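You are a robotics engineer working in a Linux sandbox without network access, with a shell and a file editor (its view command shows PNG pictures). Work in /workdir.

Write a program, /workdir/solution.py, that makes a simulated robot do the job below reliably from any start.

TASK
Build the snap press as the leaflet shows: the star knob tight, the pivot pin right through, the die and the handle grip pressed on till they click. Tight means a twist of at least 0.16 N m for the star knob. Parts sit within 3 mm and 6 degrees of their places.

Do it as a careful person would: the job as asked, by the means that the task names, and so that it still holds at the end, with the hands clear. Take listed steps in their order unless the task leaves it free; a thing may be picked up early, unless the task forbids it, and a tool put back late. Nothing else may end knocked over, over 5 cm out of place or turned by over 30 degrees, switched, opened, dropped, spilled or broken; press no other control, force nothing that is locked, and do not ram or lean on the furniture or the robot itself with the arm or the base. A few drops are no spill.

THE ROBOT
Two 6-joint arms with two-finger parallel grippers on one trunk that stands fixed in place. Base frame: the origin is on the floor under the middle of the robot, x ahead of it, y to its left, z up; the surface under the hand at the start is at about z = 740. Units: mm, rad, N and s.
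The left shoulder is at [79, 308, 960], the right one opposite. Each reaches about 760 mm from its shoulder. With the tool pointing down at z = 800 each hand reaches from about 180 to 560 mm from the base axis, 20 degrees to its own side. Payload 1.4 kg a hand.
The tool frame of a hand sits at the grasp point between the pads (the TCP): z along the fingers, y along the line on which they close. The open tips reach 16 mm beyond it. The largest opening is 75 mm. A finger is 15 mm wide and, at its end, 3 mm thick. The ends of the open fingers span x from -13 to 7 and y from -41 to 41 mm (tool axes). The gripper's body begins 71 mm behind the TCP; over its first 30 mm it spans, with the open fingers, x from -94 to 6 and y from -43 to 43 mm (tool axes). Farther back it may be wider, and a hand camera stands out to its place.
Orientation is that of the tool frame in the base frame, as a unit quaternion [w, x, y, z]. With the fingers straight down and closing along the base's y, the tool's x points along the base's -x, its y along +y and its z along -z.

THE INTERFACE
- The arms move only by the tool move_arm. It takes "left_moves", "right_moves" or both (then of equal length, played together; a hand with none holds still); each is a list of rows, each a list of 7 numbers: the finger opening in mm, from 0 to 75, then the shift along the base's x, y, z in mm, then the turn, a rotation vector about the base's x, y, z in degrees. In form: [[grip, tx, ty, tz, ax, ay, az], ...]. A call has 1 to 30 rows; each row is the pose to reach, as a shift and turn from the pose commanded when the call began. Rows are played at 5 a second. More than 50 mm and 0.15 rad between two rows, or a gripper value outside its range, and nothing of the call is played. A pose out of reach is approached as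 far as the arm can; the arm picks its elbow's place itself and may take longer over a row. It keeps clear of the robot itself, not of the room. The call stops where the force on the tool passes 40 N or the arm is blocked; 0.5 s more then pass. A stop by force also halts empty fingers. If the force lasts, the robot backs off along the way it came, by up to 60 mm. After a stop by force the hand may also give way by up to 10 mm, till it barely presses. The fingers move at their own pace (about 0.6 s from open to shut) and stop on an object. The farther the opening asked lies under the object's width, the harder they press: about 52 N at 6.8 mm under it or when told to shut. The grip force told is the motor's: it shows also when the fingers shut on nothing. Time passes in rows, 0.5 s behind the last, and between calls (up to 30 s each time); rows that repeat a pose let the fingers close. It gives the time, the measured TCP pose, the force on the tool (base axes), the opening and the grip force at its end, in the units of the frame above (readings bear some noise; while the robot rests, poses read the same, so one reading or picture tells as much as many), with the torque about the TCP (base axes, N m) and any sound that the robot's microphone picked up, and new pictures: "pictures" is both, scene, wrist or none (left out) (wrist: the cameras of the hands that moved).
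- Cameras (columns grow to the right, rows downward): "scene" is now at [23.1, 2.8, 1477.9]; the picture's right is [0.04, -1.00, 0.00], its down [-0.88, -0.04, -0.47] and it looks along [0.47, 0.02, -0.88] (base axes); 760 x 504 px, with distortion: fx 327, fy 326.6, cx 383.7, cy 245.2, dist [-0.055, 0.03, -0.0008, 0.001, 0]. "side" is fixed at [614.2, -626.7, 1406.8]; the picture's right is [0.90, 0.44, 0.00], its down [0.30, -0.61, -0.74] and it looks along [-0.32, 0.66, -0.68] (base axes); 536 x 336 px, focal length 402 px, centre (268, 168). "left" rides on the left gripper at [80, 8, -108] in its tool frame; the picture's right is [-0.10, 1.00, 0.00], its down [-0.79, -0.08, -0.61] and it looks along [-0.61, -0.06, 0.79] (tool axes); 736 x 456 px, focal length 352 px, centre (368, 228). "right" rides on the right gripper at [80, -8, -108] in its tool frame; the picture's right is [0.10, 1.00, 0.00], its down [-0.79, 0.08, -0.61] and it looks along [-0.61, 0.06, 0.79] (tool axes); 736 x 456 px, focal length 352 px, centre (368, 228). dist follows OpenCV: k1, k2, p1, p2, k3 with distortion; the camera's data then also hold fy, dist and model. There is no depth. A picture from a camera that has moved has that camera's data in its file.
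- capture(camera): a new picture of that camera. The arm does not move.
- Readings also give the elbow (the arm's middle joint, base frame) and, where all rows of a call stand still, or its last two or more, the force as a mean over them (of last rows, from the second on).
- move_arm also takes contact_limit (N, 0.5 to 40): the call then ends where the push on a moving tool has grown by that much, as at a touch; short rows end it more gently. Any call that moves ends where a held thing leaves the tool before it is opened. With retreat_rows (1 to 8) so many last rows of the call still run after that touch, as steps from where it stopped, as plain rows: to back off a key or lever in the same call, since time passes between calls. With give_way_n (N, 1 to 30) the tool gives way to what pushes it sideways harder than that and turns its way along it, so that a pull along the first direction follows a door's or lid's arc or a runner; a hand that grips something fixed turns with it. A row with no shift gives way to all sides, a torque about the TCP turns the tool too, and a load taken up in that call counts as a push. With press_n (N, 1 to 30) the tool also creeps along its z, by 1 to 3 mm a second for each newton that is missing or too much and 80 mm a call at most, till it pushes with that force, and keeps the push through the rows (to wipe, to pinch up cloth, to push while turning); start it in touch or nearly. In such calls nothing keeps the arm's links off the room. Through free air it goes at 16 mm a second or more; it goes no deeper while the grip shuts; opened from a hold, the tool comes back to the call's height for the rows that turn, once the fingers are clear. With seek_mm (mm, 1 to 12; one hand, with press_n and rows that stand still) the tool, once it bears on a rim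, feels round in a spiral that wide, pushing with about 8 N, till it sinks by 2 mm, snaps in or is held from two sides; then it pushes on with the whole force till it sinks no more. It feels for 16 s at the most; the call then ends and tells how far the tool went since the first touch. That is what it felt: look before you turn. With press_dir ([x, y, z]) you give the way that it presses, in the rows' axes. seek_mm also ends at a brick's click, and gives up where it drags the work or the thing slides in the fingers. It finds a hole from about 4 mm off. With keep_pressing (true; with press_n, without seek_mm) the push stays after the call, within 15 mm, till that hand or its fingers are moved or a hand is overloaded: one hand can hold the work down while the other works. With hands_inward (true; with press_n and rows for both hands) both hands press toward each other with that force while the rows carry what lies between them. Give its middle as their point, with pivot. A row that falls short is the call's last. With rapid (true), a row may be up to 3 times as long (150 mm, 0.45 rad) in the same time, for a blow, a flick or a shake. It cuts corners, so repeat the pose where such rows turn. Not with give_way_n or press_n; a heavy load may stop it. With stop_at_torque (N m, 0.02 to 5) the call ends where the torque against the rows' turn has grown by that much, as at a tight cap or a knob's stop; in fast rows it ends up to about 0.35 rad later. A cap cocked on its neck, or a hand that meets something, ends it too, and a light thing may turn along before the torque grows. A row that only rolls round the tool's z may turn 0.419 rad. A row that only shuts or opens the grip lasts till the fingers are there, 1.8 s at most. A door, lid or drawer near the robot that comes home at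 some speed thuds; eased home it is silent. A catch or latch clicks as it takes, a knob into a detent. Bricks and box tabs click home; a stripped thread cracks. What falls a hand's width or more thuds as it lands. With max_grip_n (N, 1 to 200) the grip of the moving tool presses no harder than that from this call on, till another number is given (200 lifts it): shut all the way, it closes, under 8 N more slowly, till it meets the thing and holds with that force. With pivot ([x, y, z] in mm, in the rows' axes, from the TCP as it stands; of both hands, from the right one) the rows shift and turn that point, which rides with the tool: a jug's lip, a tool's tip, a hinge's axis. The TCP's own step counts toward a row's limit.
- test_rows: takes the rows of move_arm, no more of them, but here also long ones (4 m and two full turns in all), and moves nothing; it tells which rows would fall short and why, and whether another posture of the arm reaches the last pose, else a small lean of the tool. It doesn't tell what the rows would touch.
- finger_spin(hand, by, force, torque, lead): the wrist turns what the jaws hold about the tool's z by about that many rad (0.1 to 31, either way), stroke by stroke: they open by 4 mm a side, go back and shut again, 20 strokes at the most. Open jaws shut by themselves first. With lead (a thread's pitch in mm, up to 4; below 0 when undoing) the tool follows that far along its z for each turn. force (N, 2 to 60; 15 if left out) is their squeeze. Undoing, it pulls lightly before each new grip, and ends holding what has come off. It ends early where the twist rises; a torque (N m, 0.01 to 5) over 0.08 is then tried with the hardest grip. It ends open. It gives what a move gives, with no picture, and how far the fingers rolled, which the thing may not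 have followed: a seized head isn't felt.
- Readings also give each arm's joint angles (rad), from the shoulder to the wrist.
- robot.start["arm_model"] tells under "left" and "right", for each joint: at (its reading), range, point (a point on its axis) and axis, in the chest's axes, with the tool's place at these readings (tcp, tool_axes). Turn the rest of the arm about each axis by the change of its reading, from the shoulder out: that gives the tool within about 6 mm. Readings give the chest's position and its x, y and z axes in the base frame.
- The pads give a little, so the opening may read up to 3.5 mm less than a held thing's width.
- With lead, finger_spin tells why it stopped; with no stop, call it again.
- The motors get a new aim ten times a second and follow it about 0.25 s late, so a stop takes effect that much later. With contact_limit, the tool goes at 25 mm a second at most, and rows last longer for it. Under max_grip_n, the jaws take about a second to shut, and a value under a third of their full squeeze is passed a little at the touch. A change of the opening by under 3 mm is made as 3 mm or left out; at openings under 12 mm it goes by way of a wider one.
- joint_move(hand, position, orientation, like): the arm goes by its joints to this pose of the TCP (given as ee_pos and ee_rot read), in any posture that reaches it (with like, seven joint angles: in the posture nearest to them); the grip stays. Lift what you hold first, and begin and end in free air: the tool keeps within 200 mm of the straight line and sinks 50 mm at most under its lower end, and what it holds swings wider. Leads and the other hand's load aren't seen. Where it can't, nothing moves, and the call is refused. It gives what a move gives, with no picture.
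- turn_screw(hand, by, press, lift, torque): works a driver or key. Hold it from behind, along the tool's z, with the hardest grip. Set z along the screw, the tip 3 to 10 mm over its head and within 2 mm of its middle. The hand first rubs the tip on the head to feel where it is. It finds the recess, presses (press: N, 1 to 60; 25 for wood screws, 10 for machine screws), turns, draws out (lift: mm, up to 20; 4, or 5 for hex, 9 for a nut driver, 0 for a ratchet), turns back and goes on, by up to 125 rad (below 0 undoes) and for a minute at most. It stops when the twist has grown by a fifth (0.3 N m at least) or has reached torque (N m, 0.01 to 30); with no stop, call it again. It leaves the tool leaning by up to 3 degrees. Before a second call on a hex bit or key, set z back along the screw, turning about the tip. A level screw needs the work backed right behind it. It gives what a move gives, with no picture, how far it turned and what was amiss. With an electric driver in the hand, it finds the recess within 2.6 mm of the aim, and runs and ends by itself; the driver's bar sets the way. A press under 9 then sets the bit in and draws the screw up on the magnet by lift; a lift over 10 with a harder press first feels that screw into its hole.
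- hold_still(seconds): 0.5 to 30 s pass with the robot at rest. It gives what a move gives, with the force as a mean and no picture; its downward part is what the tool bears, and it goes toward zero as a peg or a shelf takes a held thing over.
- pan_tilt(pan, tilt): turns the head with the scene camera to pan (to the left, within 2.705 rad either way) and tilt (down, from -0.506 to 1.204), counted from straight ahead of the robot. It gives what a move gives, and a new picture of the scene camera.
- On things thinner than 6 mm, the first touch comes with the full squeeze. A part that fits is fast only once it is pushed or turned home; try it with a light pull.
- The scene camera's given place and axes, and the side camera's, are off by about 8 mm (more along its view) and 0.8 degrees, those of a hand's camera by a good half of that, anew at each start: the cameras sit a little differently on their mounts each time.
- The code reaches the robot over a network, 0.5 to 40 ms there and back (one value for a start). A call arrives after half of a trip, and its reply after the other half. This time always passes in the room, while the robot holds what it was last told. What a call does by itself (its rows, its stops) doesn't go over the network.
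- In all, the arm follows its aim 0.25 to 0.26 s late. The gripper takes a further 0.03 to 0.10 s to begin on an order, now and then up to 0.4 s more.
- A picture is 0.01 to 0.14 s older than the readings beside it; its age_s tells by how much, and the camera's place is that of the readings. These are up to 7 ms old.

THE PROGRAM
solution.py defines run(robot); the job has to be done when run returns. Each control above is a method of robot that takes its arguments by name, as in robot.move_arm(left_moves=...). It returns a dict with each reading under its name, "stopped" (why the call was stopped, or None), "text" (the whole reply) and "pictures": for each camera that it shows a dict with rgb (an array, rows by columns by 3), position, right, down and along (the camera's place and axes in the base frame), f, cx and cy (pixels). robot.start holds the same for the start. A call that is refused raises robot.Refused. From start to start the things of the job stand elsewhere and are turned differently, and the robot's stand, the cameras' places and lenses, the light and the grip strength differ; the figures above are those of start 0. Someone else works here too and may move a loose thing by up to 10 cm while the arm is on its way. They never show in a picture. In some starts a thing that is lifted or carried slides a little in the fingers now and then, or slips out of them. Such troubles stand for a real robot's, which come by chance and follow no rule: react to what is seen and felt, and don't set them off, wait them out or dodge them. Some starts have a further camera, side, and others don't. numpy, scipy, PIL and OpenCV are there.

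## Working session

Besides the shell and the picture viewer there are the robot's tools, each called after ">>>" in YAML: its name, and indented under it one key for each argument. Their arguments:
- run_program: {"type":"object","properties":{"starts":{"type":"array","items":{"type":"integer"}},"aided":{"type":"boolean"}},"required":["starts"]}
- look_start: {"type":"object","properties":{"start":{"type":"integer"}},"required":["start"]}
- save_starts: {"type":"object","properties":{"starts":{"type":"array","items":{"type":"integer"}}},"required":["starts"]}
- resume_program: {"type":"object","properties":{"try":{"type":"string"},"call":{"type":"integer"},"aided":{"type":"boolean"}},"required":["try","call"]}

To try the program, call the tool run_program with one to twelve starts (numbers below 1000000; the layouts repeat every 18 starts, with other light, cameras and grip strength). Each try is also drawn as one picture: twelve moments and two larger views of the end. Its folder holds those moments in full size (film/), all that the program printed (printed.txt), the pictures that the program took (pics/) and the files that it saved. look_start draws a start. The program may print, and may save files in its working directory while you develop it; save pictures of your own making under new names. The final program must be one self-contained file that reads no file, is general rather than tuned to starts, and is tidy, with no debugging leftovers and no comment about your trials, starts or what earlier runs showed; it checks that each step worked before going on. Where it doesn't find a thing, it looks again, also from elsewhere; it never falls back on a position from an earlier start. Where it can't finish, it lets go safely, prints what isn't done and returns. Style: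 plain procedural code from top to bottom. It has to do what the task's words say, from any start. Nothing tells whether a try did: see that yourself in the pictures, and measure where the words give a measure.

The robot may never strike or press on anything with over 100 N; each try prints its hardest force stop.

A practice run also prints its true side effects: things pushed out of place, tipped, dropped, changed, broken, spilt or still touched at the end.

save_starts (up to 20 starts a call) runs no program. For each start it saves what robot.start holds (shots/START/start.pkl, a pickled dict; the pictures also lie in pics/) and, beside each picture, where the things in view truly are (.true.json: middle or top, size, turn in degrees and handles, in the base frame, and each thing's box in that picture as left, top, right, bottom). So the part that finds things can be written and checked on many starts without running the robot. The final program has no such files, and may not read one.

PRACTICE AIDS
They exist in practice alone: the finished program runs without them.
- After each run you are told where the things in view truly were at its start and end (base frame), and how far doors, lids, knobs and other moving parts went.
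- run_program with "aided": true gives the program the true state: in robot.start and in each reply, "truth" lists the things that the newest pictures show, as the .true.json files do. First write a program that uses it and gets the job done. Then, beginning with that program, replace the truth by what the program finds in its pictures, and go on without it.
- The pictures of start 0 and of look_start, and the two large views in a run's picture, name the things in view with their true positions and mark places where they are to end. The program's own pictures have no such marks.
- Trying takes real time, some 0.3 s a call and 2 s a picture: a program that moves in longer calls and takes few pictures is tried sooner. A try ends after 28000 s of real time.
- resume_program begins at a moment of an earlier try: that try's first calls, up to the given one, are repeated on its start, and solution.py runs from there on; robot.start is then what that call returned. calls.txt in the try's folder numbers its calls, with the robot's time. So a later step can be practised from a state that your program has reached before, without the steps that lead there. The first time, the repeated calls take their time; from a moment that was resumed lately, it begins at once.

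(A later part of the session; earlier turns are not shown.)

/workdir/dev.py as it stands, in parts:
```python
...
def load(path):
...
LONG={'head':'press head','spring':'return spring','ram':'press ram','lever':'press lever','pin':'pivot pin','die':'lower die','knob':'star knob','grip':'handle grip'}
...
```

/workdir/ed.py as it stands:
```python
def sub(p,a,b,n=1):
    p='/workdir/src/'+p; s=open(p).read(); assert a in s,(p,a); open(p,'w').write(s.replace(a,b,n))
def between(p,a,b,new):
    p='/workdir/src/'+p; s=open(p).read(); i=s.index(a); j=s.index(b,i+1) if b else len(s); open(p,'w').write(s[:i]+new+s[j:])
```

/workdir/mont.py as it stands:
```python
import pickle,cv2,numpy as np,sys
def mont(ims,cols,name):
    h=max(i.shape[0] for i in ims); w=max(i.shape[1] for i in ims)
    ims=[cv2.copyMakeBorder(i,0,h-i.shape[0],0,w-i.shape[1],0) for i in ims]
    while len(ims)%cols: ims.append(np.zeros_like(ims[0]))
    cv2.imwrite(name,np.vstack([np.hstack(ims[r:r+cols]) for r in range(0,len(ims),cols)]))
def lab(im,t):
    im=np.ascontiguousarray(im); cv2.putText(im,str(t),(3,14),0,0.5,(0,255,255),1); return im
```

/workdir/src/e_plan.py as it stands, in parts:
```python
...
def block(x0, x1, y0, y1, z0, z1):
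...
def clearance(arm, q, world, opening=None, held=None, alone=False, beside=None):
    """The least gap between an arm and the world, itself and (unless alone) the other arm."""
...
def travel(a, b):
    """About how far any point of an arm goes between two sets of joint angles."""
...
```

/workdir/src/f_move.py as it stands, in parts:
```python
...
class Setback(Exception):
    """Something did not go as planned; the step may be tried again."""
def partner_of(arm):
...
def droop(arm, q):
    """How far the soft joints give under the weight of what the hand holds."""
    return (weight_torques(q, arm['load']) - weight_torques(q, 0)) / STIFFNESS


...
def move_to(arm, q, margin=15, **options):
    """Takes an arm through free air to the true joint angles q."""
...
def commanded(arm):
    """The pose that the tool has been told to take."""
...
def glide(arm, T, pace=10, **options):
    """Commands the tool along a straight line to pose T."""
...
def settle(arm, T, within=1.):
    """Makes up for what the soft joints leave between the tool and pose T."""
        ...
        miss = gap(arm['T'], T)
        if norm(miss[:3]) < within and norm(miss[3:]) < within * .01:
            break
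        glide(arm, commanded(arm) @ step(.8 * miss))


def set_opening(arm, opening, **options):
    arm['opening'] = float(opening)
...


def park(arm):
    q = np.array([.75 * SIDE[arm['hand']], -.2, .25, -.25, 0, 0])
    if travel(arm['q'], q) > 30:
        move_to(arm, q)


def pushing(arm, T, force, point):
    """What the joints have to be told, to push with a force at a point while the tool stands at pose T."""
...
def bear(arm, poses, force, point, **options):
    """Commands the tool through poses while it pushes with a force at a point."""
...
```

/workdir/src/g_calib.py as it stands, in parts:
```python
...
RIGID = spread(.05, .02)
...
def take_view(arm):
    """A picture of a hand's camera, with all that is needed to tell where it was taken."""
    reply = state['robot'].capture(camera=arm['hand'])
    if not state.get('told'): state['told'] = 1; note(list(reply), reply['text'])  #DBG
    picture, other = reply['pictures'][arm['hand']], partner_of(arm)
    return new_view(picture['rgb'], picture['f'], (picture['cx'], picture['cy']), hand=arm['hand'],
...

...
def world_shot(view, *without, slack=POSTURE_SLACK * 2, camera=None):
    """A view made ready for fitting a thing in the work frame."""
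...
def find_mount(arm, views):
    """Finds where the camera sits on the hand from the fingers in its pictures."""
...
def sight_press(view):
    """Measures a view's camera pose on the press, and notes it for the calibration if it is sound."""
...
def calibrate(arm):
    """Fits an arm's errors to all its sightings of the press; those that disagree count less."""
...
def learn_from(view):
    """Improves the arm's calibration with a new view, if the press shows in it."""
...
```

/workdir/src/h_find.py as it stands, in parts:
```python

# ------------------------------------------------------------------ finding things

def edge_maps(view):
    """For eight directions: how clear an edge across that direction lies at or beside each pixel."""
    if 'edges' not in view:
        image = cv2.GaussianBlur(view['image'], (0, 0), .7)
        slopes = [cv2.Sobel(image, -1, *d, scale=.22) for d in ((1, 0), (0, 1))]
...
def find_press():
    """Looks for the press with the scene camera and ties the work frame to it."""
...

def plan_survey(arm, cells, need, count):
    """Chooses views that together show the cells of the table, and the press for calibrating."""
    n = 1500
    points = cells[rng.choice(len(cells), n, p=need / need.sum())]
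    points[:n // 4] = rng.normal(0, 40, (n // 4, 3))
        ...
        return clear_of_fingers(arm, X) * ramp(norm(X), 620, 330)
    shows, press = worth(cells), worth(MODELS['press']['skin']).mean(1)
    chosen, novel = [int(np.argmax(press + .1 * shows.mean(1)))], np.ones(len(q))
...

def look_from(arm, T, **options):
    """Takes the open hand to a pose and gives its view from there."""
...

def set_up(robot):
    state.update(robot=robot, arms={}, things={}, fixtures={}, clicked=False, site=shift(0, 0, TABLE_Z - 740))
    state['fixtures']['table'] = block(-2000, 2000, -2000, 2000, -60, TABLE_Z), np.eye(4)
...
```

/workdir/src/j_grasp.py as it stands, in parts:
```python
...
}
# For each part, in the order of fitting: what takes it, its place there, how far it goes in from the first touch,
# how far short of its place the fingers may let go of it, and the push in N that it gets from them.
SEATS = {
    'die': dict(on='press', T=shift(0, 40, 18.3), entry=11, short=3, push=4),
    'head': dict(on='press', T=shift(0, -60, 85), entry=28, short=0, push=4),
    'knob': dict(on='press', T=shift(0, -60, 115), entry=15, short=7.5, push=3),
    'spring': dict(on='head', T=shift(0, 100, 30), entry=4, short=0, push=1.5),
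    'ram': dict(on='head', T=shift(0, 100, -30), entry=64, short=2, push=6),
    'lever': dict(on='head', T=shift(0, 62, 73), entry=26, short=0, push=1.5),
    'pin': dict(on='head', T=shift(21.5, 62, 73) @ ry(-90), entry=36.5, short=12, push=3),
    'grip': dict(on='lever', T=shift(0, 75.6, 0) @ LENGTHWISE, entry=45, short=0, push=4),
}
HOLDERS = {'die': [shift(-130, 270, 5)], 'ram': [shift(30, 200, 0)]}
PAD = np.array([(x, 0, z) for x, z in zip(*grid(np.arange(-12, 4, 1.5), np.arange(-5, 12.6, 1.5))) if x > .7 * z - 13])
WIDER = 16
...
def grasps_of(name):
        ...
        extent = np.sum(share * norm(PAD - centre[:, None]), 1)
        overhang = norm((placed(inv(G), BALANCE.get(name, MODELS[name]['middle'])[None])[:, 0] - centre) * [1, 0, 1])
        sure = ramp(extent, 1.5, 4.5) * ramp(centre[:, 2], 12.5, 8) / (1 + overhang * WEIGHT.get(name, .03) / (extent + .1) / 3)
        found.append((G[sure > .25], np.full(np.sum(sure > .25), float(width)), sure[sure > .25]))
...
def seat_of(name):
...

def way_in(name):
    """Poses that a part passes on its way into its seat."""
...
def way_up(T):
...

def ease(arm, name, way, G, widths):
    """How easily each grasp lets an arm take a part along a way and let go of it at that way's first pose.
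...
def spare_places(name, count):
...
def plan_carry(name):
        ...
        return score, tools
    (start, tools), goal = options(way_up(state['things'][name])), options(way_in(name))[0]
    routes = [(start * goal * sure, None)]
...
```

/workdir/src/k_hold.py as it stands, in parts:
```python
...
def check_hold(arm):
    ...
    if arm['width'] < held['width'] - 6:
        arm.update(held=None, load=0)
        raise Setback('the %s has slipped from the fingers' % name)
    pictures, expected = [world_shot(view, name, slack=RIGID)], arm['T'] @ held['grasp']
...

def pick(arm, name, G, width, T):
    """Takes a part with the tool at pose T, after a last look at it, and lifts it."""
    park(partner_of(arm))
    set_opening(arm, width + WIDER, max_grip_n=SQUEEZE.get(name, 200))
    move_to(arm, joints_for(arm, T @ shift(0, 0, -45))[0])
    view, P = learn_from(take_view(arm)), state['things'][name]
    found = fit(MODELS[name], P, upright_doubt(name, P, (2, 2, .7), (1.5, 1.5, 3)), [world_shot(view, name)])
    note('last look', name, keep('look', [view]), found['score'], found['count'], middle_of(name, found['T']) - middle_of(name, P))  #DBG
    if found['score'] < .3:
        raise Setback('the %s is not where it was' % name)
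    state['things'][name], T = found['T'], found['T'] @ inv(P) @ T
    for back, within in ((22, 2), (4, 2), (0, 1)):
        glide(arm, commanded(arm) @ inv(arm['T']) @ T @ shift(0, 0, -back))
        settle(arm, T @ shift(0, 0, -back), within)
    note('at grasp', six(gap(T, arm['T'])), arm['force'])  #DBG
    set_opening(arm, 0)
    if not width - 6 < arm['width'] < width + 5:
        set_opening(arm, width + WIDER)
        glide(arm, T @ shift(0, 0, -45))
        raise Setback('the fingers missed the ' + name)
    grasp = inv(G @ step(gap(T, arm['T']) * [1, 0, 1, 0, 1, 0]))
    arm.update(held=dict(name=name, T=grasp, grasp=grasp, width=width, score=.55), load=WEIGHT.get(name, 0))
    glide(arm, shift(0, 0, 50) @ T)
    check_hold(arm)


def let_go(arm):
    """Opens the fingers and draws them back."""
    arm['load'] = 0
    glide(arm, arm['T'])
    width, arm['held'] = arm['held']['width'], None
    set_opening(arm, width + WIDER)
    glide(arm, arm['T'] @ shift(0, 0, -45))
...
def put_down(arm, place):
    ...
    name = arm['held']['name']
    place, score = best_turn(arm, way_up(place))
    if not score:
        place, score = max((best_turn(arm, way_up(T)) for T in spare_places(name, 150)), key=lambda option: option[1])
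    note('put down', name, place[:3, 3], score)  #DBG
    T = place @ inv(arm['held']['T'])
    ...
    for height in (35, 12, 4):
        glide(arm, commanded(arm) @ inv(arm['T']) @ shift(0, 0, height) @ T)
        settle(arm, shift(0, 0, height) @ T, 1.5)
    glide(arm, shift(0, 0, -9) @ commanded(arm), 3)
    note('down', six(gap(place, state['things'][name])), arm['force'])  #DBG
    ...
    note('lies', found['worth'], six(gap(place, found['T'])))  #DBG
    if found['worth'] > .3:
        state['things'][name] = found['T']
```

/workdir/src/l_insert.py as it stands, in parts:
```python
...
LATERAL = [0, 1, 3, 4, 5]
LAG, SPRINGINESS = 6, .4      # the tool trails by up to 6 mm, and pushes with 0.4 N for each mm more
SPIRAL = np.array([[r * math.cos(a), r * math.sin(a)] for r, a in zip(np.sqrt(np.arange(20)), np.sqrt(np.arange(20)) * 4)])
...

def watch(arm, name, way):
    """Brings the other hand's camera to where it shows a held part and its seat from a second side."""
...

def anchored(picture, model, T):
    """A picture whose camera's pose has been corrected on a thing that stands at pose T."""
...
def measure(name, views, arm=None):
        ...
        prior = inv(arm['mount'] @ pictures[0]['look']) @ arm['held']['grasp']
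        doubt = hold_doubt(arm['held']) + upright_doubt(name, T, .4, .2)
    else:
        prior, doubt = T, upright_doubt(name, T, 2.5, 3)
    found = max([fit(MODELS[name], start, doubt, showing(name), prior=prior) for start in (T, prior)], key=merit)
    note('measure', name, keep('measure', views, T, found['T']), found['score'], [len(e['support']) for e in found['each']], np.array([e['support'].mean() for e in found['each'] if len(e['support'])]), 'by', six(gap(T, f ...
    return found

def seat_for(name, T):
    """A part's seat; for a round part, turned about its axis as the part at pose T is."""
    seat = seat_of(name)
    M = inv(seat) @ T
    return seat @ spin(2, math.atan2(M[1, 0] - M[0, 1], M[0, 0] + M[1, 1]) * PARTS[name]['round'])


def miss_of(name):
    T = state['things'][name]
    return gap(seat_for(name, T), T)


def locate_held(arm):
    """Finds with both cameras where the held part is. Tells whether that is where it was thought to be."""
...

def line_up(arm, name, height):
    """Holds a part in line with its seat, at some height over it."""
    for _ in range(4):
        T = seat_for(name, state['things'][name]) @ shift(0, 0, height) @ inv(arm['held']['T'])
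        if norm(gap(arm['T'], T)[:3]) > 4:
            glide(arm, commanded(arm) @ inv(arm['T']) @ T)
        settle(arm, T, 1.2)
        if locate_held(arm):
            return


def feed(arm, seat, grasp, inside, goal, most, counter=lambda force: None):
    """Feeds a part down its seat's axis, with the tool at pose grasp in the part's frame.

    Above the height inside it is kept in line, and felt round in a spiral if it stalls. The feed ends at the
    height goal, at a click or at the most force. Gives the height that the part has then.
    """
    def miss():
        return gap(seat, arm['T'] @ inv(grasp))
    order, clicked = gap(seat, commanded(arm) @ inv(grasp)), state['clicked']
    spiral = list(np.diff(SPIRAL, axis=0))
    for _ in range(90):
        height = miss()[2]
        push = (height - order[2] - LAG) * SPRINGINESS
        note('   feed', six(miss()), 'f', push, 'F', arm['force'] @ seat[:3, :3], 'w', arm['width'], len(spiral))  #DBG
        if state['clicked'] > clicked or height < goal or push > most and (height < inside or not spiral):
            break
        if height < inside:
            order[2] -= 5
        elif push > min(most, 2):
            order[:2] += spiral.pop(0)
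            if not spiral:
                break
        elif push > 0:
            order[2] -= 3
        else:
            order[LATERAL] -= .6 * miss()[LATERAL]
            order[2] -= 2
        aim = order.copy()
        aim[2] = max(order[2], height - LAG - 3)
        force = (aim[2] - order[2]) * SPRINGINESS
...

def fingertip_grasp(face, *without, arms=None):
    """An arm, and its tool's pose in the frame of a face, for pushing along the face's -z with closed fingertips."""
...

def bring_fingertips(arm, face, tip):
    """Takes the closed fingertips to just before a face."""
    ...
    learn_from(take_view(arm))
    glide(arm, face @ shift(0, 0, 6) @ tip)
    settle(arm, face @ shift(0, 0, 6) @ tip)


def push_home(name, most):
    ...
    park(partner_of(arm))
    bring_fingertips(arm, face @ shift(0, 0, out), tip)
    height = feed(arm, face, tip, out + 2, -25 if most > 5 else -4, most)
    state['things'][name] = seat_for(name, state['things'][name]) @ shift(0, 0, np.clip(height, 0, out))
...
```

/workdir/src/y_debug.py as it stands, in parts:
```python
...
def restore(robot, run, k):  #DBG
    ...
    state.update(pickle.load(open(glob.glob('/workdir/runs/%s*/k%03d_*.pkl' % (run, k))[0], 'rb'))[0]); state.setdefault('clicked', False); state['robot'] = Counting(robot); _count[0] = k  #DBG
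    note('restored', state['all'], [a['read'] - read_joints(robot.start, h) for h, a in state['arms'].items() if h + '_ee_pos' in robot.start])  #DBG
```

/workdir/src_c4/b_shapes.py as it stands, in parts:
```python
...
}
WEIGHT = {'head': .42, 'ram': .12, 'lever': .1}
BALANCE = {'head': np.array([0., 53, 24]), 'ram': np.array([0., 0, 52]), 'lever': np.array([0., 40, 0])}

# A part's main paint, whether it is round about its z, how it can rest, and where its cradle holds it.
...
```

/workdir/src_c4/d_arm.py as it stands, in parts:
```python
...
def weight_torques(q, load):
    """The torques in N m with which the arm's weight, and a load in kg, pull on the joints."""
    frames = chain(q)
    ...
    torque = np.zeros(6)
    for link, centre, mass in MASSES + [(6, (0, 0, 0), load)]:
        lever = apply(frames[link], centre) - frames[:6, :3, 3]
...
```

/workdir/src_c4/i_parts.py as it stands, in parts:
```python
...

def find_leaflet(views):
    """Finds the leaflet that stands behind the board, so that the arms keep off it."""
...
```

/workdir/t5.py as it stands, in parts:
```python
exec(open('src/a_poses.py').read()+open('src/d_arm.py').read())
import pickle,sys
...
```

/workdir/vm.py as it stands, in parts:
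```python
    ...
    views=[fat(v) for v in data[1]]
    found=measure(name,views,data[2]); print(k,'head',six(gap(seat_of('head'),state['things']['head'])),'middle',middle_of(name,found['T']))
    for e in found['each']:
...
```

View /workdir/v/a.png

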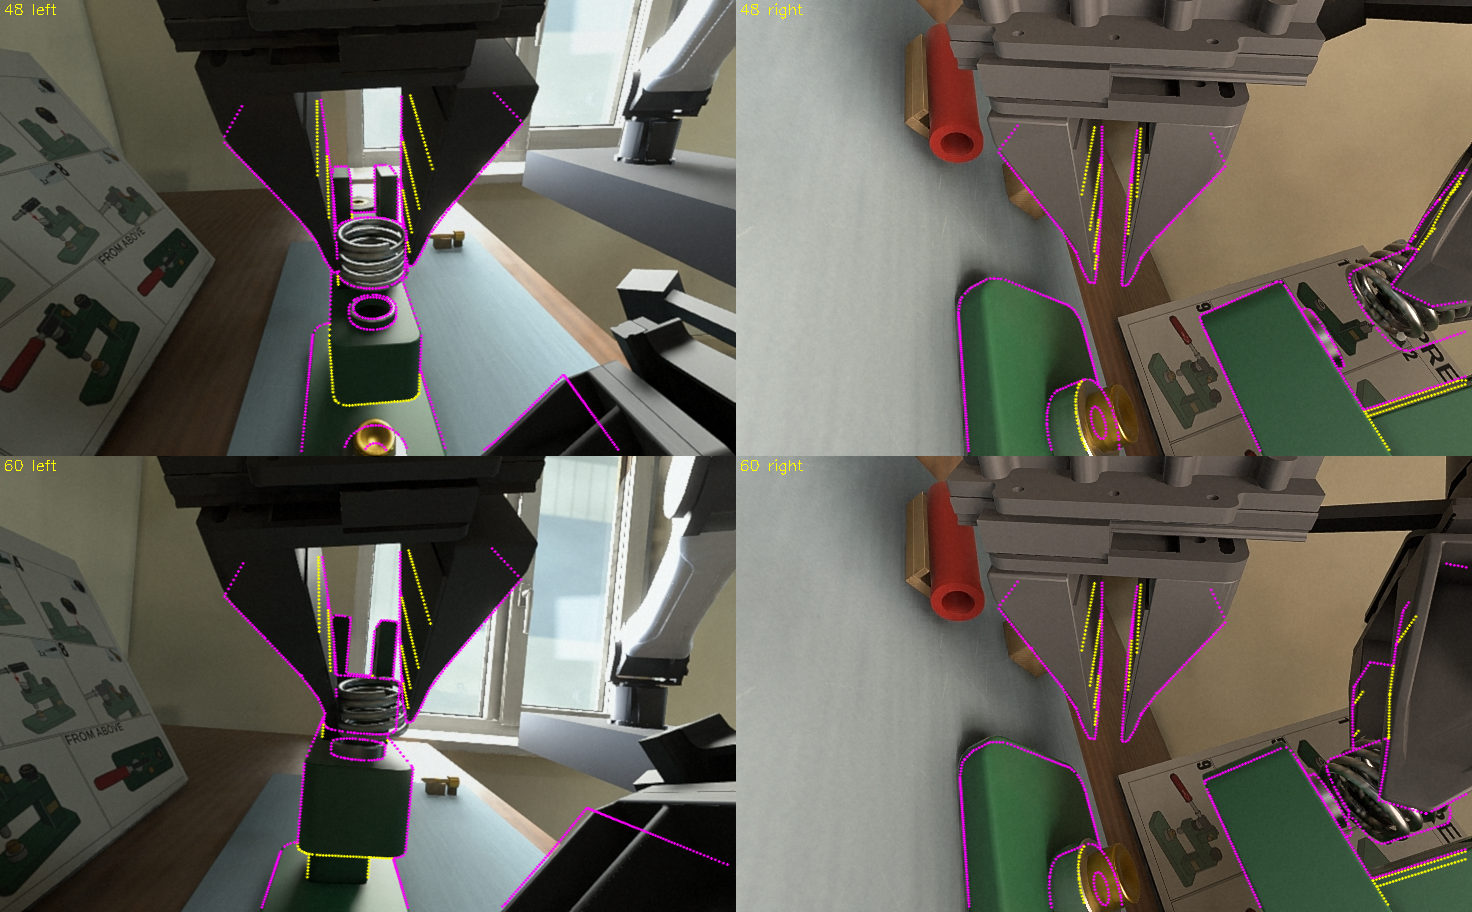

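```bash
cd /workdir; sed -i "s/found=measure(name,views,data\[2\])/arm=state['arms'][views[0]['hand']]; found=measure(name,views,arm if arm['held'] and arm['held']['name']==name else None)/" vm.py; python3 vm.py 024 86,88,90 pin -z | grep -v anchor
```

```text
measure pin  0.5 [37, 68] [0.64 0.46] by [ 0.1 -0.5 -1.3 -0.2  0.6  0.1] seat [-0.1 -0.4 56.3  0.8 -0.3  0. ]
86 head [-0.2 -0.2  0.1 -0.2 -0.  -1. ] middle [-58.95   2.45 157.55]
measure pin  0.39 [39, 76] [0.6 0.3] by [ 0.2 -0.2  0.   0.1 -0.4  0.1] seat [ 1.   0.6 41.3  0.2 -0.1  0. ]
88 head [-0.2 -0.1  0.1 -0.2  0.1 -0.8] middle [-44.     3.24 158.96]
measure pin  0.34 [30, 56] [0.52 0.28] by [ 0.4 -0.2  0.5  0.2 -0.8 -0.1] seat [-1.   0.3 27.   1.   1.1  0. ]
90 head [-0.1 -0.1  0.  -0.2  0.2 -0.7] middle [-29.56   2.36 157.39]
```

View /workdir/v/a.png

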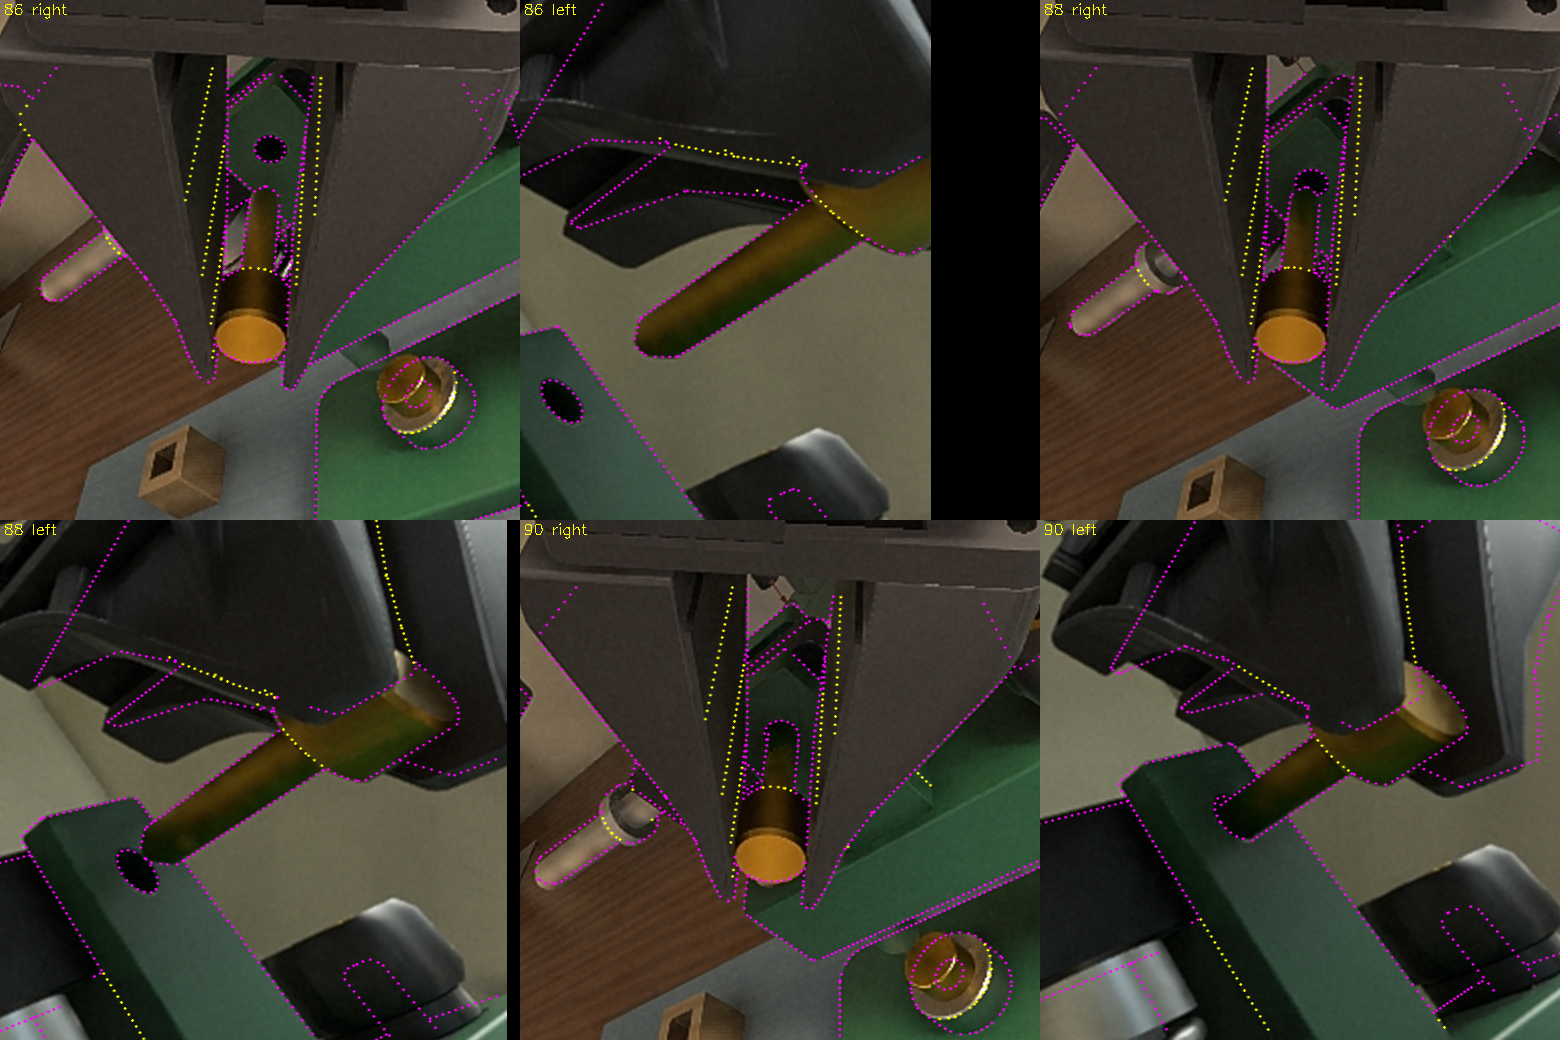

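```bash
cd /workdir; cat > t21.py <<'E'
import json,glob,numpy as np
from dev import LONG
for r in range(18):
    T={}
    for f in glob.glob(f'/workdir/shots/{r}/pics/*.true.json'):
        for t in json.load(open(f))['things']: T[t['name']]=t
    if not T: continue
    o=np.array(T['snap press work board']['centre'])+[50,0,0]; o[2]=749
    out=[]
    for n,t in T.items():
        if n in LONG.values() or n.startswith('snap press'): continue
        c=np.array(t.get('centre',t.get('top',[0,0,0])))-o; s=np.array(t.get('size',[0,0,0]))
        out.append((abs(c[1])-max(s[:2])/2,n[:22],c.round().astype(int).tolist(),s.round().astype(int).tolist()))
    out.sort(); tall=[x for x in out if x[2][2]>60]
    P=np.array([np.array(T[n]['centre'])-o for n in LONG.values() if n in T])
    print(r,o[:2].round(),'parts y',P[:,1].min().round(),P[:,1].max().round(),'x',P[:,0].min().round(),P[:,0].max().round(),[x[1:] for x in out[:1]],[x[1:] for x in tall[:1]])
E
python3 t21.py
```

```text
0 [435. -50.] parts y -280.0 351.0 x -203.0 158.0 [('folded orange pouch', [-25, 565, 0], [96, 46, 18])] []
1 [435.   0.] parts y -280.0 272.0 x -216.0 70.0 [] []
2 [485. 100.] parts y -282.0 379.0 x -196.0 118.0 [] []
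3 [485.   0.] parts y -291.0 316.0 x -221.0 36.0 [] []
4 [485.   0.] parts y -280.0 314.0 x -182.0 87.0 [] []
5 [535. 100.] parts y -280.0 312.0 x -189.0 76.0 [] []
6 [485. 150.] parts y -280.0 396.0 x -145.0 125.0 [('folded orange pouch', [-25, 565, 0], [96, 46, 18])] []
7 [485.  50.] parts y -318.0 307.0 x -208.0 78.0 [('folded orange pouch', [-25, 565, 0], [96, 46, 18])] []
8 [535. 100.] parts y -280.0 329.0 x -204.0 73.0 [('folded orange pouch', [-25, 565, 0], [96, 46, 18])] []
9 [535.  50.] parts y -368.0 328.0 x -220.0 88.0 [('folded orange pouch', [-25, 565, 0], [96, 46, 18])] []
10 [485. 150.] parts y -280.0 307.0 x -205.0 69.0 [] []
11 [435.   0.] parts y -405.0 315.0 x -201.0 -50.0 [] []
12 [485.  50.] parts y -280.0 323.0 x -186.0 101.0 [] []
13 [485.  50.] parts y -280.0 258.0 x -199.0 155.0 [] []
14 [435.   0.] parts y -280.0 385.0 x -196.0 79.0 [] []
15 [585.  50.] parts y -280.0 297.0 x -215.0 176.0 [] []
16 [485.  50.] parts y -280.0 369.0 x -161.0 64.0 [] []
17 [485. 100.] parts y -280.0 286.0 x -215.0 76.0 [] []
```

```bash
cd /workdir; python3 - <<'E'
from ed import *
# load with its centre
sub('b_shapes.py',"""WEIGHT = {'head': .42, 'ram': .12, 'lever': .1}
BALANCE = {'head': np.array([0., 53, 24]), 'ram': np.array([0., 0, 52]), 'lever': np.array([0., 40, 0])}
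""","""# Where the weight of each part acts, and its mass in kg.
LOADS = {'die': (0, 0, 15, .04), 'head': (0, 53, 24, .42), 'knob': (0, 0, 12, .03), 'spring': (0, 0, 10, .02),
         'ram': (0, 0, 52, .15), 'lever': (0, 40, 0, .17), 'pin': (0, 0, 33, .03), 'grip': (0, 0, 52, .03)}
NO_LOAD = np.zeros(4)
""")
sub('d_arm.py','''and a load in kg, pull''','''and a load (its place in the tool and its mass), pull''')
sub('d_arm.py',"[(6, (0, 0, 0), load)]","[(6, load[:3], load[3])]")
sub('d_arm.py',"load=0)","load=NO_LOAD)")
sub('f_move.py',"weight_torques(q, 0)","weight_torques(q, NO_LOAD)")
sub('h_find.py',"load=0,","load=NO_LOAD,")
sub('j_grasp.py',"BALANCE.get(name, MODELS[name]['middle'])[None]","np.array([LOADS[name][:3]])")
sub('j_grasp.py',"WEIGHT.get(name, .03)","LOADS[name][3]")
sub('k_hold.py',"load=WEIGHT.get(name, 0))","load=np.r_[apply(grasp, LOADS[name][:3]), LOADS[name][3]])")
sub('k_hold.py',"arm['load'] = 0","arm['load'] = NO_LOAD")
sub('k_hold.py',"""        arm.update(held=None, load=0)
        raise Setback(""","""        arm.update(held=None, load=NO_LOAD)
        lose(name)
        raise Setback(""")
sub('y_debug.py',"    note('restored'","    fix_state()  #DBG\n    note('restored'")
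open('/workdir/src/y_debug.py','a').write('''def fix_state():  #DBG
    state.setdefault('last seen', {})  #DBG
    for a in state['arms'].values():  #DBG
        for v in [a] + a['sightings']:  #DBG
            if np.ndim(v['load']) == 0: v['load'] = np.array([0, 0, 0, v['load']])  #DBG
''')
sub('g_calib.py',"    if not state.get('told'): state['told'] = 1; note(list(reply), reply['text'])  #DBG\n","")
sub('g_calib.py',"""    reply = state['robot'].capture(camera=arm['hand'])
    picture, other = reply['pictures'][arm['hand']], partner_of(arm)
""","""    picture, other = state['robot'].capture(camera=arm['hand'])['pictures'][arm['hand']], partner_of(arm)
""")
sub('f_move.py','''        if norm(miss[:3]) < within and norm(miss[3:]) < within * .01:
            break
''','''        if norm(miss[:3]) < within and norm(miss[3:]) < within * .01 or norm(gap(T, commanded(arm))[:3]) > 25:
            break
''')
sub('f_move.py','''def set_opening(''','''def approach(arm, T, within):
    """Takes the tool straight to pose T, and makes sure that nothing has held it up."""
    if norm(gap(arm['T'], T)[:3]) > 4:
        glide(arm, commanded(arm) @ inv(arm['T']) @ T)
    settle(arm, T, within)
    if norm(gap(arm['T'], T)[:3]) > 6:
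        raise Setback('something is in the way of the %s hand' % arm['hand'])


def set_opening(''')
sub('f_move.py','''    if travel(arm['q'], q) > 30:
        move_to(arm, q)''','''    if travel(arm['q'], q) > 60:
        move_to(arm, q)''')
# survey
between('h_find.py','def look_from(','def set_up(','''def sweep(arm, need, count):
    """Takes a hand's camera over the table, and gives its views."""
    views = []
    set_opening(arm, 75)
    for T in plan_survey(arm, need * ramp(CELLS[:, 1] * SIDE[arm['hand']], -200, 0), count):
        try:
            move_to(arm, joints_for(arm, T)[0], margin=30)
            views.append(learn_from(take_view(arm)))
        except Setback as setback:
            print(setback)
    park(arm)
    return views


def survey():
    """Takes both hand cameras over the table. Calibrates the arms and gives the views."""
    need, views = 1 / (1 + off_board(CELLS) / 100), []
    for hand, arm in state['arms'].items():
        mine = sweep(arm, need, 13)
        find_mount(arm, mine)
        calibrate(arm)
        for _ in range(2):
            arm['sightings'] = [view for view in mine if sight_press(view)]
            calibrate(arm)
        note('misfit', np.array([v['misfit'] for v in arm['sightings']]))  #DBG
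        if len(arm['sightings']) < 4:
            raise Setback('the %s arm could not be calibrated' % hand)
        views += mine
    return views


''')
sub('h_find.py','def plan_survey(arm, cells, need, count):','def plan_survey(arm, need, count):')
sub('h_find.py',"points = cells[rng.choice(len(cells), n,","points = CELLS[rng.choice(len(CELLS), n,")
sub('h_find.py',"worth(cells)","worth(CELLS)")
sub('h_find.py','''finding things

''','''finding things

CELLS = np.array(grid(np.arange(-270, 300, 30), np.arange(-480, 481, 30), [0., 70.])).T


''')
sub('h_find.py',"fixtures={},","fixtures={}, last_seen={},")
sub('y_debug.py',"'last seen'","'last_seen'")
sub('i_parts.py','def find_leaflet(','''def lose(name):
    state['last_seen'][name] = middle_of(name, state['things'].pop(name))


def find_again(name):
    """Looks for a part round the place where it was last seen, and then all over the table."""
    state['fixtures']['unseen'] = block(-300, 2000, -2000, 2000, 0, 100), np.eye(4)
    for arm in state['arms'].values():
        park(arm)
    away, views, found = norm((CELLS - state['last_seen'].get(name, 0))[:, :2]), [], None
    for reach, count, enough in ((110, 5, .5), (220, 7, .42), (600, 10, .3)):
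        need = 1 / (1 + (away / reach) ** 4)
        for hand, arm in state['arms'].items():
            if np.average(CELLS[:, 1], weights=need) * SIDE[hand] > -120:
                views += sweep(arm, need, count)
        found = search(name, views)
        note('again', name, keep('again', views), found and found['worth'], found and middle_of(name, found['T']))  #DBG
        if found and found['worth'] > enough:
            state['things'][name] = found['T']
            break
    del state['fixtures']['unseen']
    if name not in state['things']:
        raise Setback('the %s was not found' % name)


def find_leaflet(''')
# picking
between('k_hold.py','def pick(','def let_go(','''def pick(arm, name, G, width, T):
    """Takes a part with the tool at pose T, after a last look at it, and lifts it."""
    park(partner_of(arm))
    set_opening(arm, width + WIDER, max_grip_n=SQUEEZE.get(name, 200))
    move_to(arm, joints_for(arm, T @ shift(0, 0, -45))[0])
    view, P = learn_from(take_view(arm)), state['things'][name]
    mm = .7 if name == 'spring' else 2
    found = fit(MODELS[name], P, upright_doubt(name, P, (mm, mm, .5), (1, 1, 3)), [world_shot(view, name)])
    note('last look', name, keep('look', [view]), found['score'], found['count'], middle_of(name, found['T']) - middle_of(name, P))  #DBG
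    try:
        if found['score'] < .27:
            raise Setback('the %s is not where it was' % name)
        state['things'][name], T = found['T'], found['T'] @ inv(P) @ T
        for back, within in ((22, 2), (5, 2), (0, 1)):
            approach(arm, T @ shift(0, 0, -back), within)
        set_opening(arm, 0)
        note('at grasp', six(gap(T, arm['T'])), arm['force'], arm['width'])  #DBG
        if not width - 5 < arm['width'] < width + 5:
            raise Setback('the fingers missed the ' + name)
    except Setback:
        set_opening(arm, width + WIDER)
        glide(arm, T @ shift(0, 0, -55))
        lose(name)
        raise
    grasp = inv(G @ step(gap(T, arm['T']) * [1, 0, 1, 0, 1, 0]))
    arm.update(held=dict(name=name, T=grasp, grasp=grasp, width=width, score=.55),
               load=np.r_[apply(grasp, LOADS[name][:3]), LOADS[name][3]])
    glide(arm, way_out(name)[1] @ inv(grasp))
    check_hold(arm)


''')
sub('k_hold.py','''        glide(arm, commanded(arm) @ inv(arm['T']) @ shift(0, 0, height) @ T)
        settle(arm, shift(0, 0, height) @ T, 1.5)
''','''        approach(arm, shift(0, 0, height) @ T, 1.5)
''')
sub('k_hold.py','''    if found['worth'] > .3:
        state['things'][name] = found['T']
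''','''    state['things'][name] = found['T']
    if found['worth'] < .3:
        lose(name)
''')
sub('j_grasp.py','''def ease(''','''def way_out(name):
    """Poses that a part passes when it is taken: straight up, or out along its seat's axis if it sits there."""
    T, miss = state['things'][name], miss_of(name)
    if norm(miss[:2]) < 7 and abs(miss[2]) < SEATS[name]['entry'] + 5 and norm(miss[3:]) < .3:
        return [T, T @ shift(0, 0, SEATS[name]['entry'] + 25 - miss[2])]
    return [T, shift(0, 0, 50) @ T]


def ease(''')
sub('j_grasp.py',"options(way_up(state['things'][name]))","options(way_out(name))")
sub('j_grasp.py',"HOLDERS = {'die': [shift(-130, 270, 5)], 'ram': [shift(30, 200, 0)]}","HOLDERS = {'die': [shift(-130, 270, 5)], 'ram': [shift(30, 200, 0)], 'pin': [PARTS['pin']['cradle']]}")
sub('j_grasp.py','''def way_in(''','''def seat_for(name, T):
    """A part's seat; for a round part, turned about its axis as the part at pose T is."""
    seat = seat_of(name)
    M = inv(seat) @ T
    return seat @ spin(2, math.atan2(M[1, 0] - M[0, 1], M[0, 0] + M[1, 1]) * PARTS[name]['round'])


def miss_of(name):
    """How a part stands off its seat."""
    return gap(seat_for(name, state['things'][name]), state['things'][name])


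def way_in(''')
between('l_insert.py','def seat_for(','def locate_held(','')
between('l_insert.py','def watch(','def anchored(','''def watch(arm, name, T, eye=None, others=()):
    """Brings a hand's camera to where it shows a part at pose T and what takes it, from another side than an eye.

    It keeps out of the way of the other arm at the joint angles listed in others.
    """
    other, point = partner_of(arm), T[:3, 3] if others else middle_of(name, T)
    q, cameras = viewpoints(arm, point, 140, 340)
    for beside in others:
        free = clearance(arm, q, [], 12, beside=beside) > 12
        q, cameras = q[free], cameras[free]

    def across(eyes):
        sight = apply(inv(T), eyes) - apply(inv(T), point)
        return (np.eye(3) - unit(sight)[..., None] * unit(sight)[..., None, :]) / norm(sight)[..., None, None] ** 2
    blur = np.linalg.inv(across(cameras[:, :3, 3]) + (1e-5 * np.eye(3) if eye is None else across(eye)) + 1e-8 * np.eye(3))
    sharp = 1 / (blur[:, 0, 0] + blur[:, 1, 1] + .5 * blur[:, 2, 2])
    world, view = [(MODELS[thing], P) for thing, P in state['things'].items() if thing != name], take_view(arm)
    world.append((fingers(round(other['width'])), T @ inv(other['held']['T']) if other['held'] else other['T']))

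    def shown(k, thing, P):
        own = fingers(12), cameras[k] @ inv(arm['mount'])
        picture = shot(view, cameras[k], RIGID, [item for item in world if item[1] is not P] + [own])
        return len(outline(view, MODELS[thing], picture['look'] @ P, picture['others'])['X'])

    def worth(k):
        receiver = 'head' if SEATS[name]['on'] != 'press' else 'press'
        anchor = shown(k, receiver.replace('press', 'base'), state['things'][receiver])
        return shown(k, name, T) * norm(cameras[k, :3, 3] - point) * sharp[k] ** .5 * ramp(anchor, -20, 120)
    set_opening(arm, 12)
    for k in sorted(np.argsort(-sharp)[:60], key=worth)[:-7:-1]:
        try:
            move_to(arm, q[k])
            note('watch', cameras[k, :3, 3] - point, 'own', eye is not None and eye - point, len(q))  #DBG
            return
        except Setback:
            continue
    raise Setback('the %s camera finds no place to watch from' % arm['hand'])


''')
sub('l_insert.py','''    found = max([fit(MODELS[name], start, doubt, showing(name), prior=prior) for start in (T, prior)], key=merit)
''','''    found = max([fit(MODELS[name], start, doubt, showing(name), rounds, prior) for start, rounds in starts], key=merit)
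''')
sub('l_insert.py','''        doubt = hold_doubt(arm['held']) + upright_doubt(name, T, .4, .2)
    else:
        prior, doubt = T, upright_doubt(name, T, 2.5, 3)
''','''        doubt, starts = hold_doubt(arm['held']) + upright_doubt(name, T, .4, .2), [(T, NEAR), (prior, NEAR)]
    else:
        prior, doubt = T, upright_doubt(name, T, *((1, 1) if name == 'spring' else (2.5, 2.5)))
        starts = [(T, NEAR), (T, WIDE[1:]), (seat_for(name, T), NEAR)]
''')
between('l_insert.py','def line_up(','def fingertip_grasp(','''def line_up(arm, name, height):
    """Holds a part in line with its seat, at some height over it."""
    for _ in range(4):
        approach(arm, seat_for(name, state['things'][name]) @ shift(0, 0, height) @ inv(arm['held']['T']), 1.2)
        if locate_held(arm):
            return


def feed(arm, seat, grasp, touch, inside, goal, most, steer=(), counter=lambda force: None):
    """Feeds a part down its seat's axis, with the tool at pose grasp in the part's frame.

    Above the height touch it learns how far the tool trails its order; any more lag than that is a push.
    Above the height inside the part is kept in line, and felt round in a spiral if it stalls; below, only the axes
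    to steer are. The feed ends at the height goal, at a click or at the most force. Gives the height then.
    """
    def miss():
        return gap(seat, arm['T'] @ inv(grasp))
    order, clicked, spiral = gap(seat, commanded(arm) @ inv(grasp)), state['clicked'], list(np.diff(SPIRAL, axis=0))
    start = miss()[2]
    trails = start - order[2] + 4
    for _ in range(90):
        height = miss()[2]
        if touch < height < start - 2.5:
            trails = min(height - order[2], (trails + height - order[2]) / 2 + 1)
        push = (height - order[2] - trails - 2) * SPRINGINESS
        note('   feed', six(miss()), 'trails', trails, 'f', push, 'F', arm['force'] @ seat[:3, :3], 'w', arm['width'], len(spiral))  #DBG
        if state['clicked'] > clicked or height < goal or (push > most if height < inside else not spiral):
            break
        if height > inside and push > min(most, 2):
            order[:2] += spiral.pop(0)
        else:
            axes = list(steer if height < inside else LATERAL) if push < 0 else []
            order[axes] -= .6 * miss()[axes]
            order[2] -= 2.5 if height > inside or most < 3 and height < 6 else 5
        aim = order.copy()
        aim[2] = max(order[2], height - trails - 4)
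        force = (aim[2] - order[2]) * SPRINGINESS
        if bear(arm, [seat @ step(aim) @ grasp], -force * seat[:3, 2], apply(seat, UP * height), other_aim=counter(force))['stopped']:
            break
    for _ in range(2):
        order[2] = max(order[2], miss()[2] - trails + 1.5)
        bear(arm, [seat @ step(order) @ grasp], np.zeros(3), seat[:3, 3], other_aim=counter(0))
    note('   eased', six(miss()), arm['force'] @ seat[:3, :3])  #DBG
    return miss()[2]


def is_in(name, slack=0.):
    """Whether a part sits as deep and as straight as it has to when the fingers let go of it."""
    miss = miss_of(name)
    aside = norm(miss[:2]) < 3 + slack and (name != 'lever' or abs(miss[1]) < 1 + slack * .6)
    return aside and miss[2] < SEATS[name]['within'] + slack and norm(miss[3:]) < (5 + 3 * slack) * DEG


def insert(arm):
    """Carries the held part to its seat and feeds it in; draws it out again if it does not get there."""
    name, held = arm['held']['name'], arm['held']
    entry, short, push = (SEATS[name][key] for key in ('entry', 'short', 'push'))
    inside, goal = entry - (2.7 if name == 'spring' else 4.5), short if name in ('ram', 'lever', 'pin') else -5
    seat = best_turn(arm, way_in(name))[0] @ shift(0, 0, -short)
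    tools = [seat @ shift(0, 0, height) @ inv(held['T']) for height in (short, entry + 5, entry + 30)]
    move_to(arm, joints_for(arm, tools[2])[0])
    check_hold(arm)
    watch(partner_of(arm), name, tools[1] @ held['T'], apply(tools[1], arm['mount'][:3, 3]),
          list(joints_for(arm, np.array([T @ shift(0, 0, -back) for T in tools for back in (0, 45)]))[0]))
    try:
        line_up(arm, name, entry + 22)
        for _ in range(4):
            if miss_of(name)[2] > inside or name == 'lever':
                line_up(arm, name, entry + 8 if miss_of(name)[2] > inside else 8)
            feed(arm, seat_for(name, state['things'][name]), inv(held['T']), 2 if miss_of(name)[2] < inside else entry + 1,
                 inside, goal, push, (1, 3) * (name == 'lever'))
            locate_held(arm)
            if is_in(name):
                return
        raise Setback('the %s does not go in' % name)
    except Setback:
        if arm['held']:
            glide(arm, tools[2])
        raise


''')
sub('l_insert.py','''    glide(arm, face @ shift(0, 0, 6) @ tip)
    settle(arm, face @ shift(0, 0, 6) @ tip)
''','''    approach(arm, face @ shift(0, 0, gap_) @ tip, 1.2)
''')
sub('l_insert.py',"def bring_fingertips(arm, face, tip):","def bring_fingertips(arm, face, tip, gap_):")
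sub('l_insert.py',"face @ shift(0, 0, out), tip)","face @ shift(0, 0, out), tip, 9)")
sub('l_insert.py',"feed(arm, face, tip, out + 2,","feed(arm, face, tip, out + 2, out + 2,")
sub('l_insert.py',"LAG, SPRINGINESS = 6, .4      # the tool trails by up to 6 mm, and pushes with 0.4 N for each mm more","SPRINGINESS = .4      # the push in N for each mm that the tool is ordered beyond what it touches")
open('/workdir/src/l_insert.py','a').write('''

def press_grip(arm):
    """Pushes the held grip on till it clicks, while the other hand holds the press against it."""
    back = state['things']['head'] @ shift(0, 48, 73) @ rx(90)
    other, tip = fingertip_grasp(back, 'head', 'lever', arms=[partner_of(arm)])
    bring_fingertips(other, back, tip, 3)
    resting = commanded(other)

    def counter(force):
        return pushing(other, back @ shift(0, 0, -3 * (force > 0)) @ inv(back) @ resting, -force * back[:3, 2], back[:3, 3])
    feed(arm, seat_for('grip', state['things']['grip']), inv(arm['held']['T']), 50, 50, -30, 29, counter=counter)
    glide(other, back @ shift(0, 0, 25) @ tip)
''')
between('j_grasp.py','# For each part, in the order','HOLDERS =','''# For each part, in the order of fitting: what takes it, its place there, how far it goes in from the first touch,
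# how far short of its place the fingers are to let go of it and may do so at most, and their push in N.
SEATS = {
    'die': dict(on='press', T=shift(0, 40, 18.3), entry=11, short=3, within=6.5, push=4),
    'head': dict(on='press', T=shift(0, -60, 85), entry=28, short=0, within=3.5, push=4),
    'knob': dict(on='press', T=shift(0, -60, 115), entry=15, short=7.5, within=10.5, push=3),
    'spring': dict(on='head', T=shift(0, 100, 30), entry=4, short=0, within=2, push=1.5),
    'ram': dict(on='head', T=shift(0, 100, -30), entry=64, short=2, within=8, push=6),
    'lever': dict(on='head', T=shift(0, 62, 73), entry=26, short=.5, within=2.5, push=1),
    'pin': dict(on='head', T=shift(21.5, 62, 73) @ ry(-90), entry=36.5, short=12, within=16, push=3),
    'grip': dict(on='lever', T=shift(0, 75.6, 0) @ LENGTHWISE, entry=45, short=0, within=25, push=4),
}
''')
E
cat > src/x_job.py <<'E'


# ------------------------------------------------------------------ the job

def take_stock():
    """Finds the press, calibrates the arms on it, and finds the parts."""
    things, fixtures = state['things'], state['fixtures']
    fixtures['unseen'] = block(200, 2000, -2000, 2000, 0, 140), np.eye(4)
    for arm in state['arms'].values():
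        park(arm)
    scene = find_press()
    fixtures['unseen'] = block(-300, 2000, -2000, 2000, 0, 125), np.eye(4)
    for side, (beyond, height) in zip((1, 1, -1, -1), [(520, 30), (700, 320)] * 2):
        fixtures[side * beyond] = block(-300, 2000, *sorted((side * beyond, side * 2000)), 0, height), np.eye(4)
    things['leaflet'] = find_leaflet([scene])
    views = [scene] + survey()
    del fixtures['unseen']
    doubtful = []
    for name in PARTS:
        found = search(name, views)
        note('found', name, found and found['worth'], found and middle_of(name, found['T']))  #DBG
        if found:
            things[name] = found['T']
        if not found or found['worth'] < .45:
            doubtful.append(name)
    note(keep('survey', views))  #DBG
    for name in doubtful:
        if name in things:
            lose(name)
        find_again(name)


def holder():
    return next((arm for arm in state['arms'].values() if arm['held']), None)


def fetch(name):
    """Gets a part into a hand in such a way that it can go into its seat; it may be put down on the way."""
    for _ in range(6):
        arm, place = holder(), None
        if not arm:
            if name not in state['things']:
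                find_again(name)
            arm, G, width, T, place = plan_carry(name)
            pick(arm, name, G, width, T)
        if place is None and best_turn(arm, way_in(name))[1]:
            return arm
        put_down(arm, place)
    raise Setback('the %s could not be taken the right way round' % name)


def inspect(name, afresh=False):
    """Measures a part that is not held with both cameras; they are first brought to it if afresh."""
    left, right = state['arms'].values()
    if afresh:
        watch(left, name, state['things'][name])
        watch(right, name, state['things'][name], apply(left['T'], left['mount'][:3, 3]))
    found = measure(name, [take_view(left), take_view(right)])
    if found['score'] > .25 and found['count'] > 25:
        state['things'][name] = found['T']
    elif not afresh:
        inspect(name, True)
    else:
        lose(name)
        raise Setback('the %s is not in its seat' % name)


def finish(name):
    """Presses or screws home a part that has been put into its seat, and checks it."""
    if name == 'knob':
        tighten()
    if name == 'pin' or name == 'die' and not state['clicked']:
        push_home(name, 29 if name == 'die' else 4)
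    if name in ('knob', 'pin') or name in ('die', 'grip') and not state['clicked']:
        inspect(name, True)
    if miss_of(name)[2] > 2.8 and not (name in ('die', 'grip') and state['clicked']):
        raise Setback('the %s is not home' % name)


def fit_part(name):
    """Puts a part into its place, from wherever it is."""
    if holder() or name not in state['things'] or not is_in(name, 1):
        state['clicked'] = False
        arm = fetch(name)
        insert(arm)
        if name == 'grip' and not state['clicked']:
            press_grip(arm)
        let_go(arm)
        inspect(name)
        if not is_in(name, 1):
            raise Setback('the %s has not stayed in its seat' % name)
    finish(name)
    note('DONE', name, keep('done'), six(miss_of(name)), state['clicked'])  #DBG
E
python3 - <<'E'
from ed import *
sub('k_hold.py','''    place, score = best_turn(arm, way_up(place))
    if not score:
        place, score = max((best_turn(arm, way_up(T)) for T in spare_places(name, 150)), key=lambda option: option[1])
''','''    place, score = (None, 0) if place is None else best_turn(arm, way_up(place))
    if not score:
        place, score = max((best_turn(arm, way_up(T)) for T in spare_places(name, 150)), key=lambda option: option[1])
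    if not score:
        raise Setback('there is no place to put the %s down' % name)
''')
E
cat > body.py <<'E'

def run(robot):
    restore(robot, '024', 68)
    for name in ('lever', 'pin', 'grip'):
        fit_part(name)
E
./build.sh body.py
```

```text
(no output)
```

>>> resume_program:
  try: "024_start22"
  call: 693

```text
start 22: the program crashed; ended at 969 s after 83 calls; force stops 0; side effects: press lever is still touched; picture: runs/025_start22/film.png
truly, at the start (base frame, mm): press head middle [572.0, -143.0, 792.0], turned -99.0 degrees; return spring middle [303.0, 2.0, 759.0], turned -112.0 degrees; press ram middle [519.0, 298.0, 794.0], turned -19.0 degrees; press lever middle [430.0, -237.0, 769.0], turned 71.0 degrees; pivot pin middle [350.0, -280.0, 767.0], turned -90.0 degrees; lower die middle [362.0, 314.0, 761.0], turned -107.0 degrees; star knob middle [381.0, -223.0, 760.0], turned -46.0 degrees; handle grip middle [435.0, 220.0, 766.0], turned 177.0 degrees; snap press work board middle [435.0, 0.0, 759.0], turned -90.0 degrees; snap press base middle [485.0, 3.0, 814.0], turned -90.0 degrees
truly, at the end (base frame, mm): press head middle [485.0, -10.0, 877.0], turned -90.0 degrees; return spring middle [485.0, 40.0, 874.0], turned -70.0 degrees; press ram middle [485.0, 40.0, 850.0], turned -48.0 degrees; press lever middle [486.0, 57.0, 953.0], turned -128.0 degrees; pivot pin middle [350.0, -280.0, 767.0], turned -90.0 degrees; lower die middle [485.0, 41.0, 779.0], turned -147.0 degrees; star knob middle [485.0, -59.0, 875.0], turned -4.0 degrees; handle grip middle [435.0, 220.0, 766.0], turned 177.0 degrees; snap press base middle [485.0, 3.0, 814.0], turned -90.0 degrees; snap press work board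 middle [435.0, 0.0, 759.0], turned -90.0 degrees; snap press leaflet middle [760.0, -74.0, 873.0], turned -87.0 degrees
truly, parts that move: pink mailer right inner wall turns from 90 (shut) to 0 (open) degrees: 0 at the start, 0 to 0 on the way, 0 at the end; pink mailer right wall top turns from 90 (shut) to 0 (open) degrees: 0 at the start, 0 to 0 on the way, 0 at the end
Traceback (most recent call last):
  File "solution.py", line 2284, in run
    fit_part(name)
    ~~~~~~~~^^^^^^
  File "solution.py", line 2222, in fit_part
    insert(arm)
    ~~~~~~^^^^^
  File "solution.py", line 2019, in insert
    raise Setback('the %s does not go in' % name)
<run_path>.Setback: the lever does not go in
```

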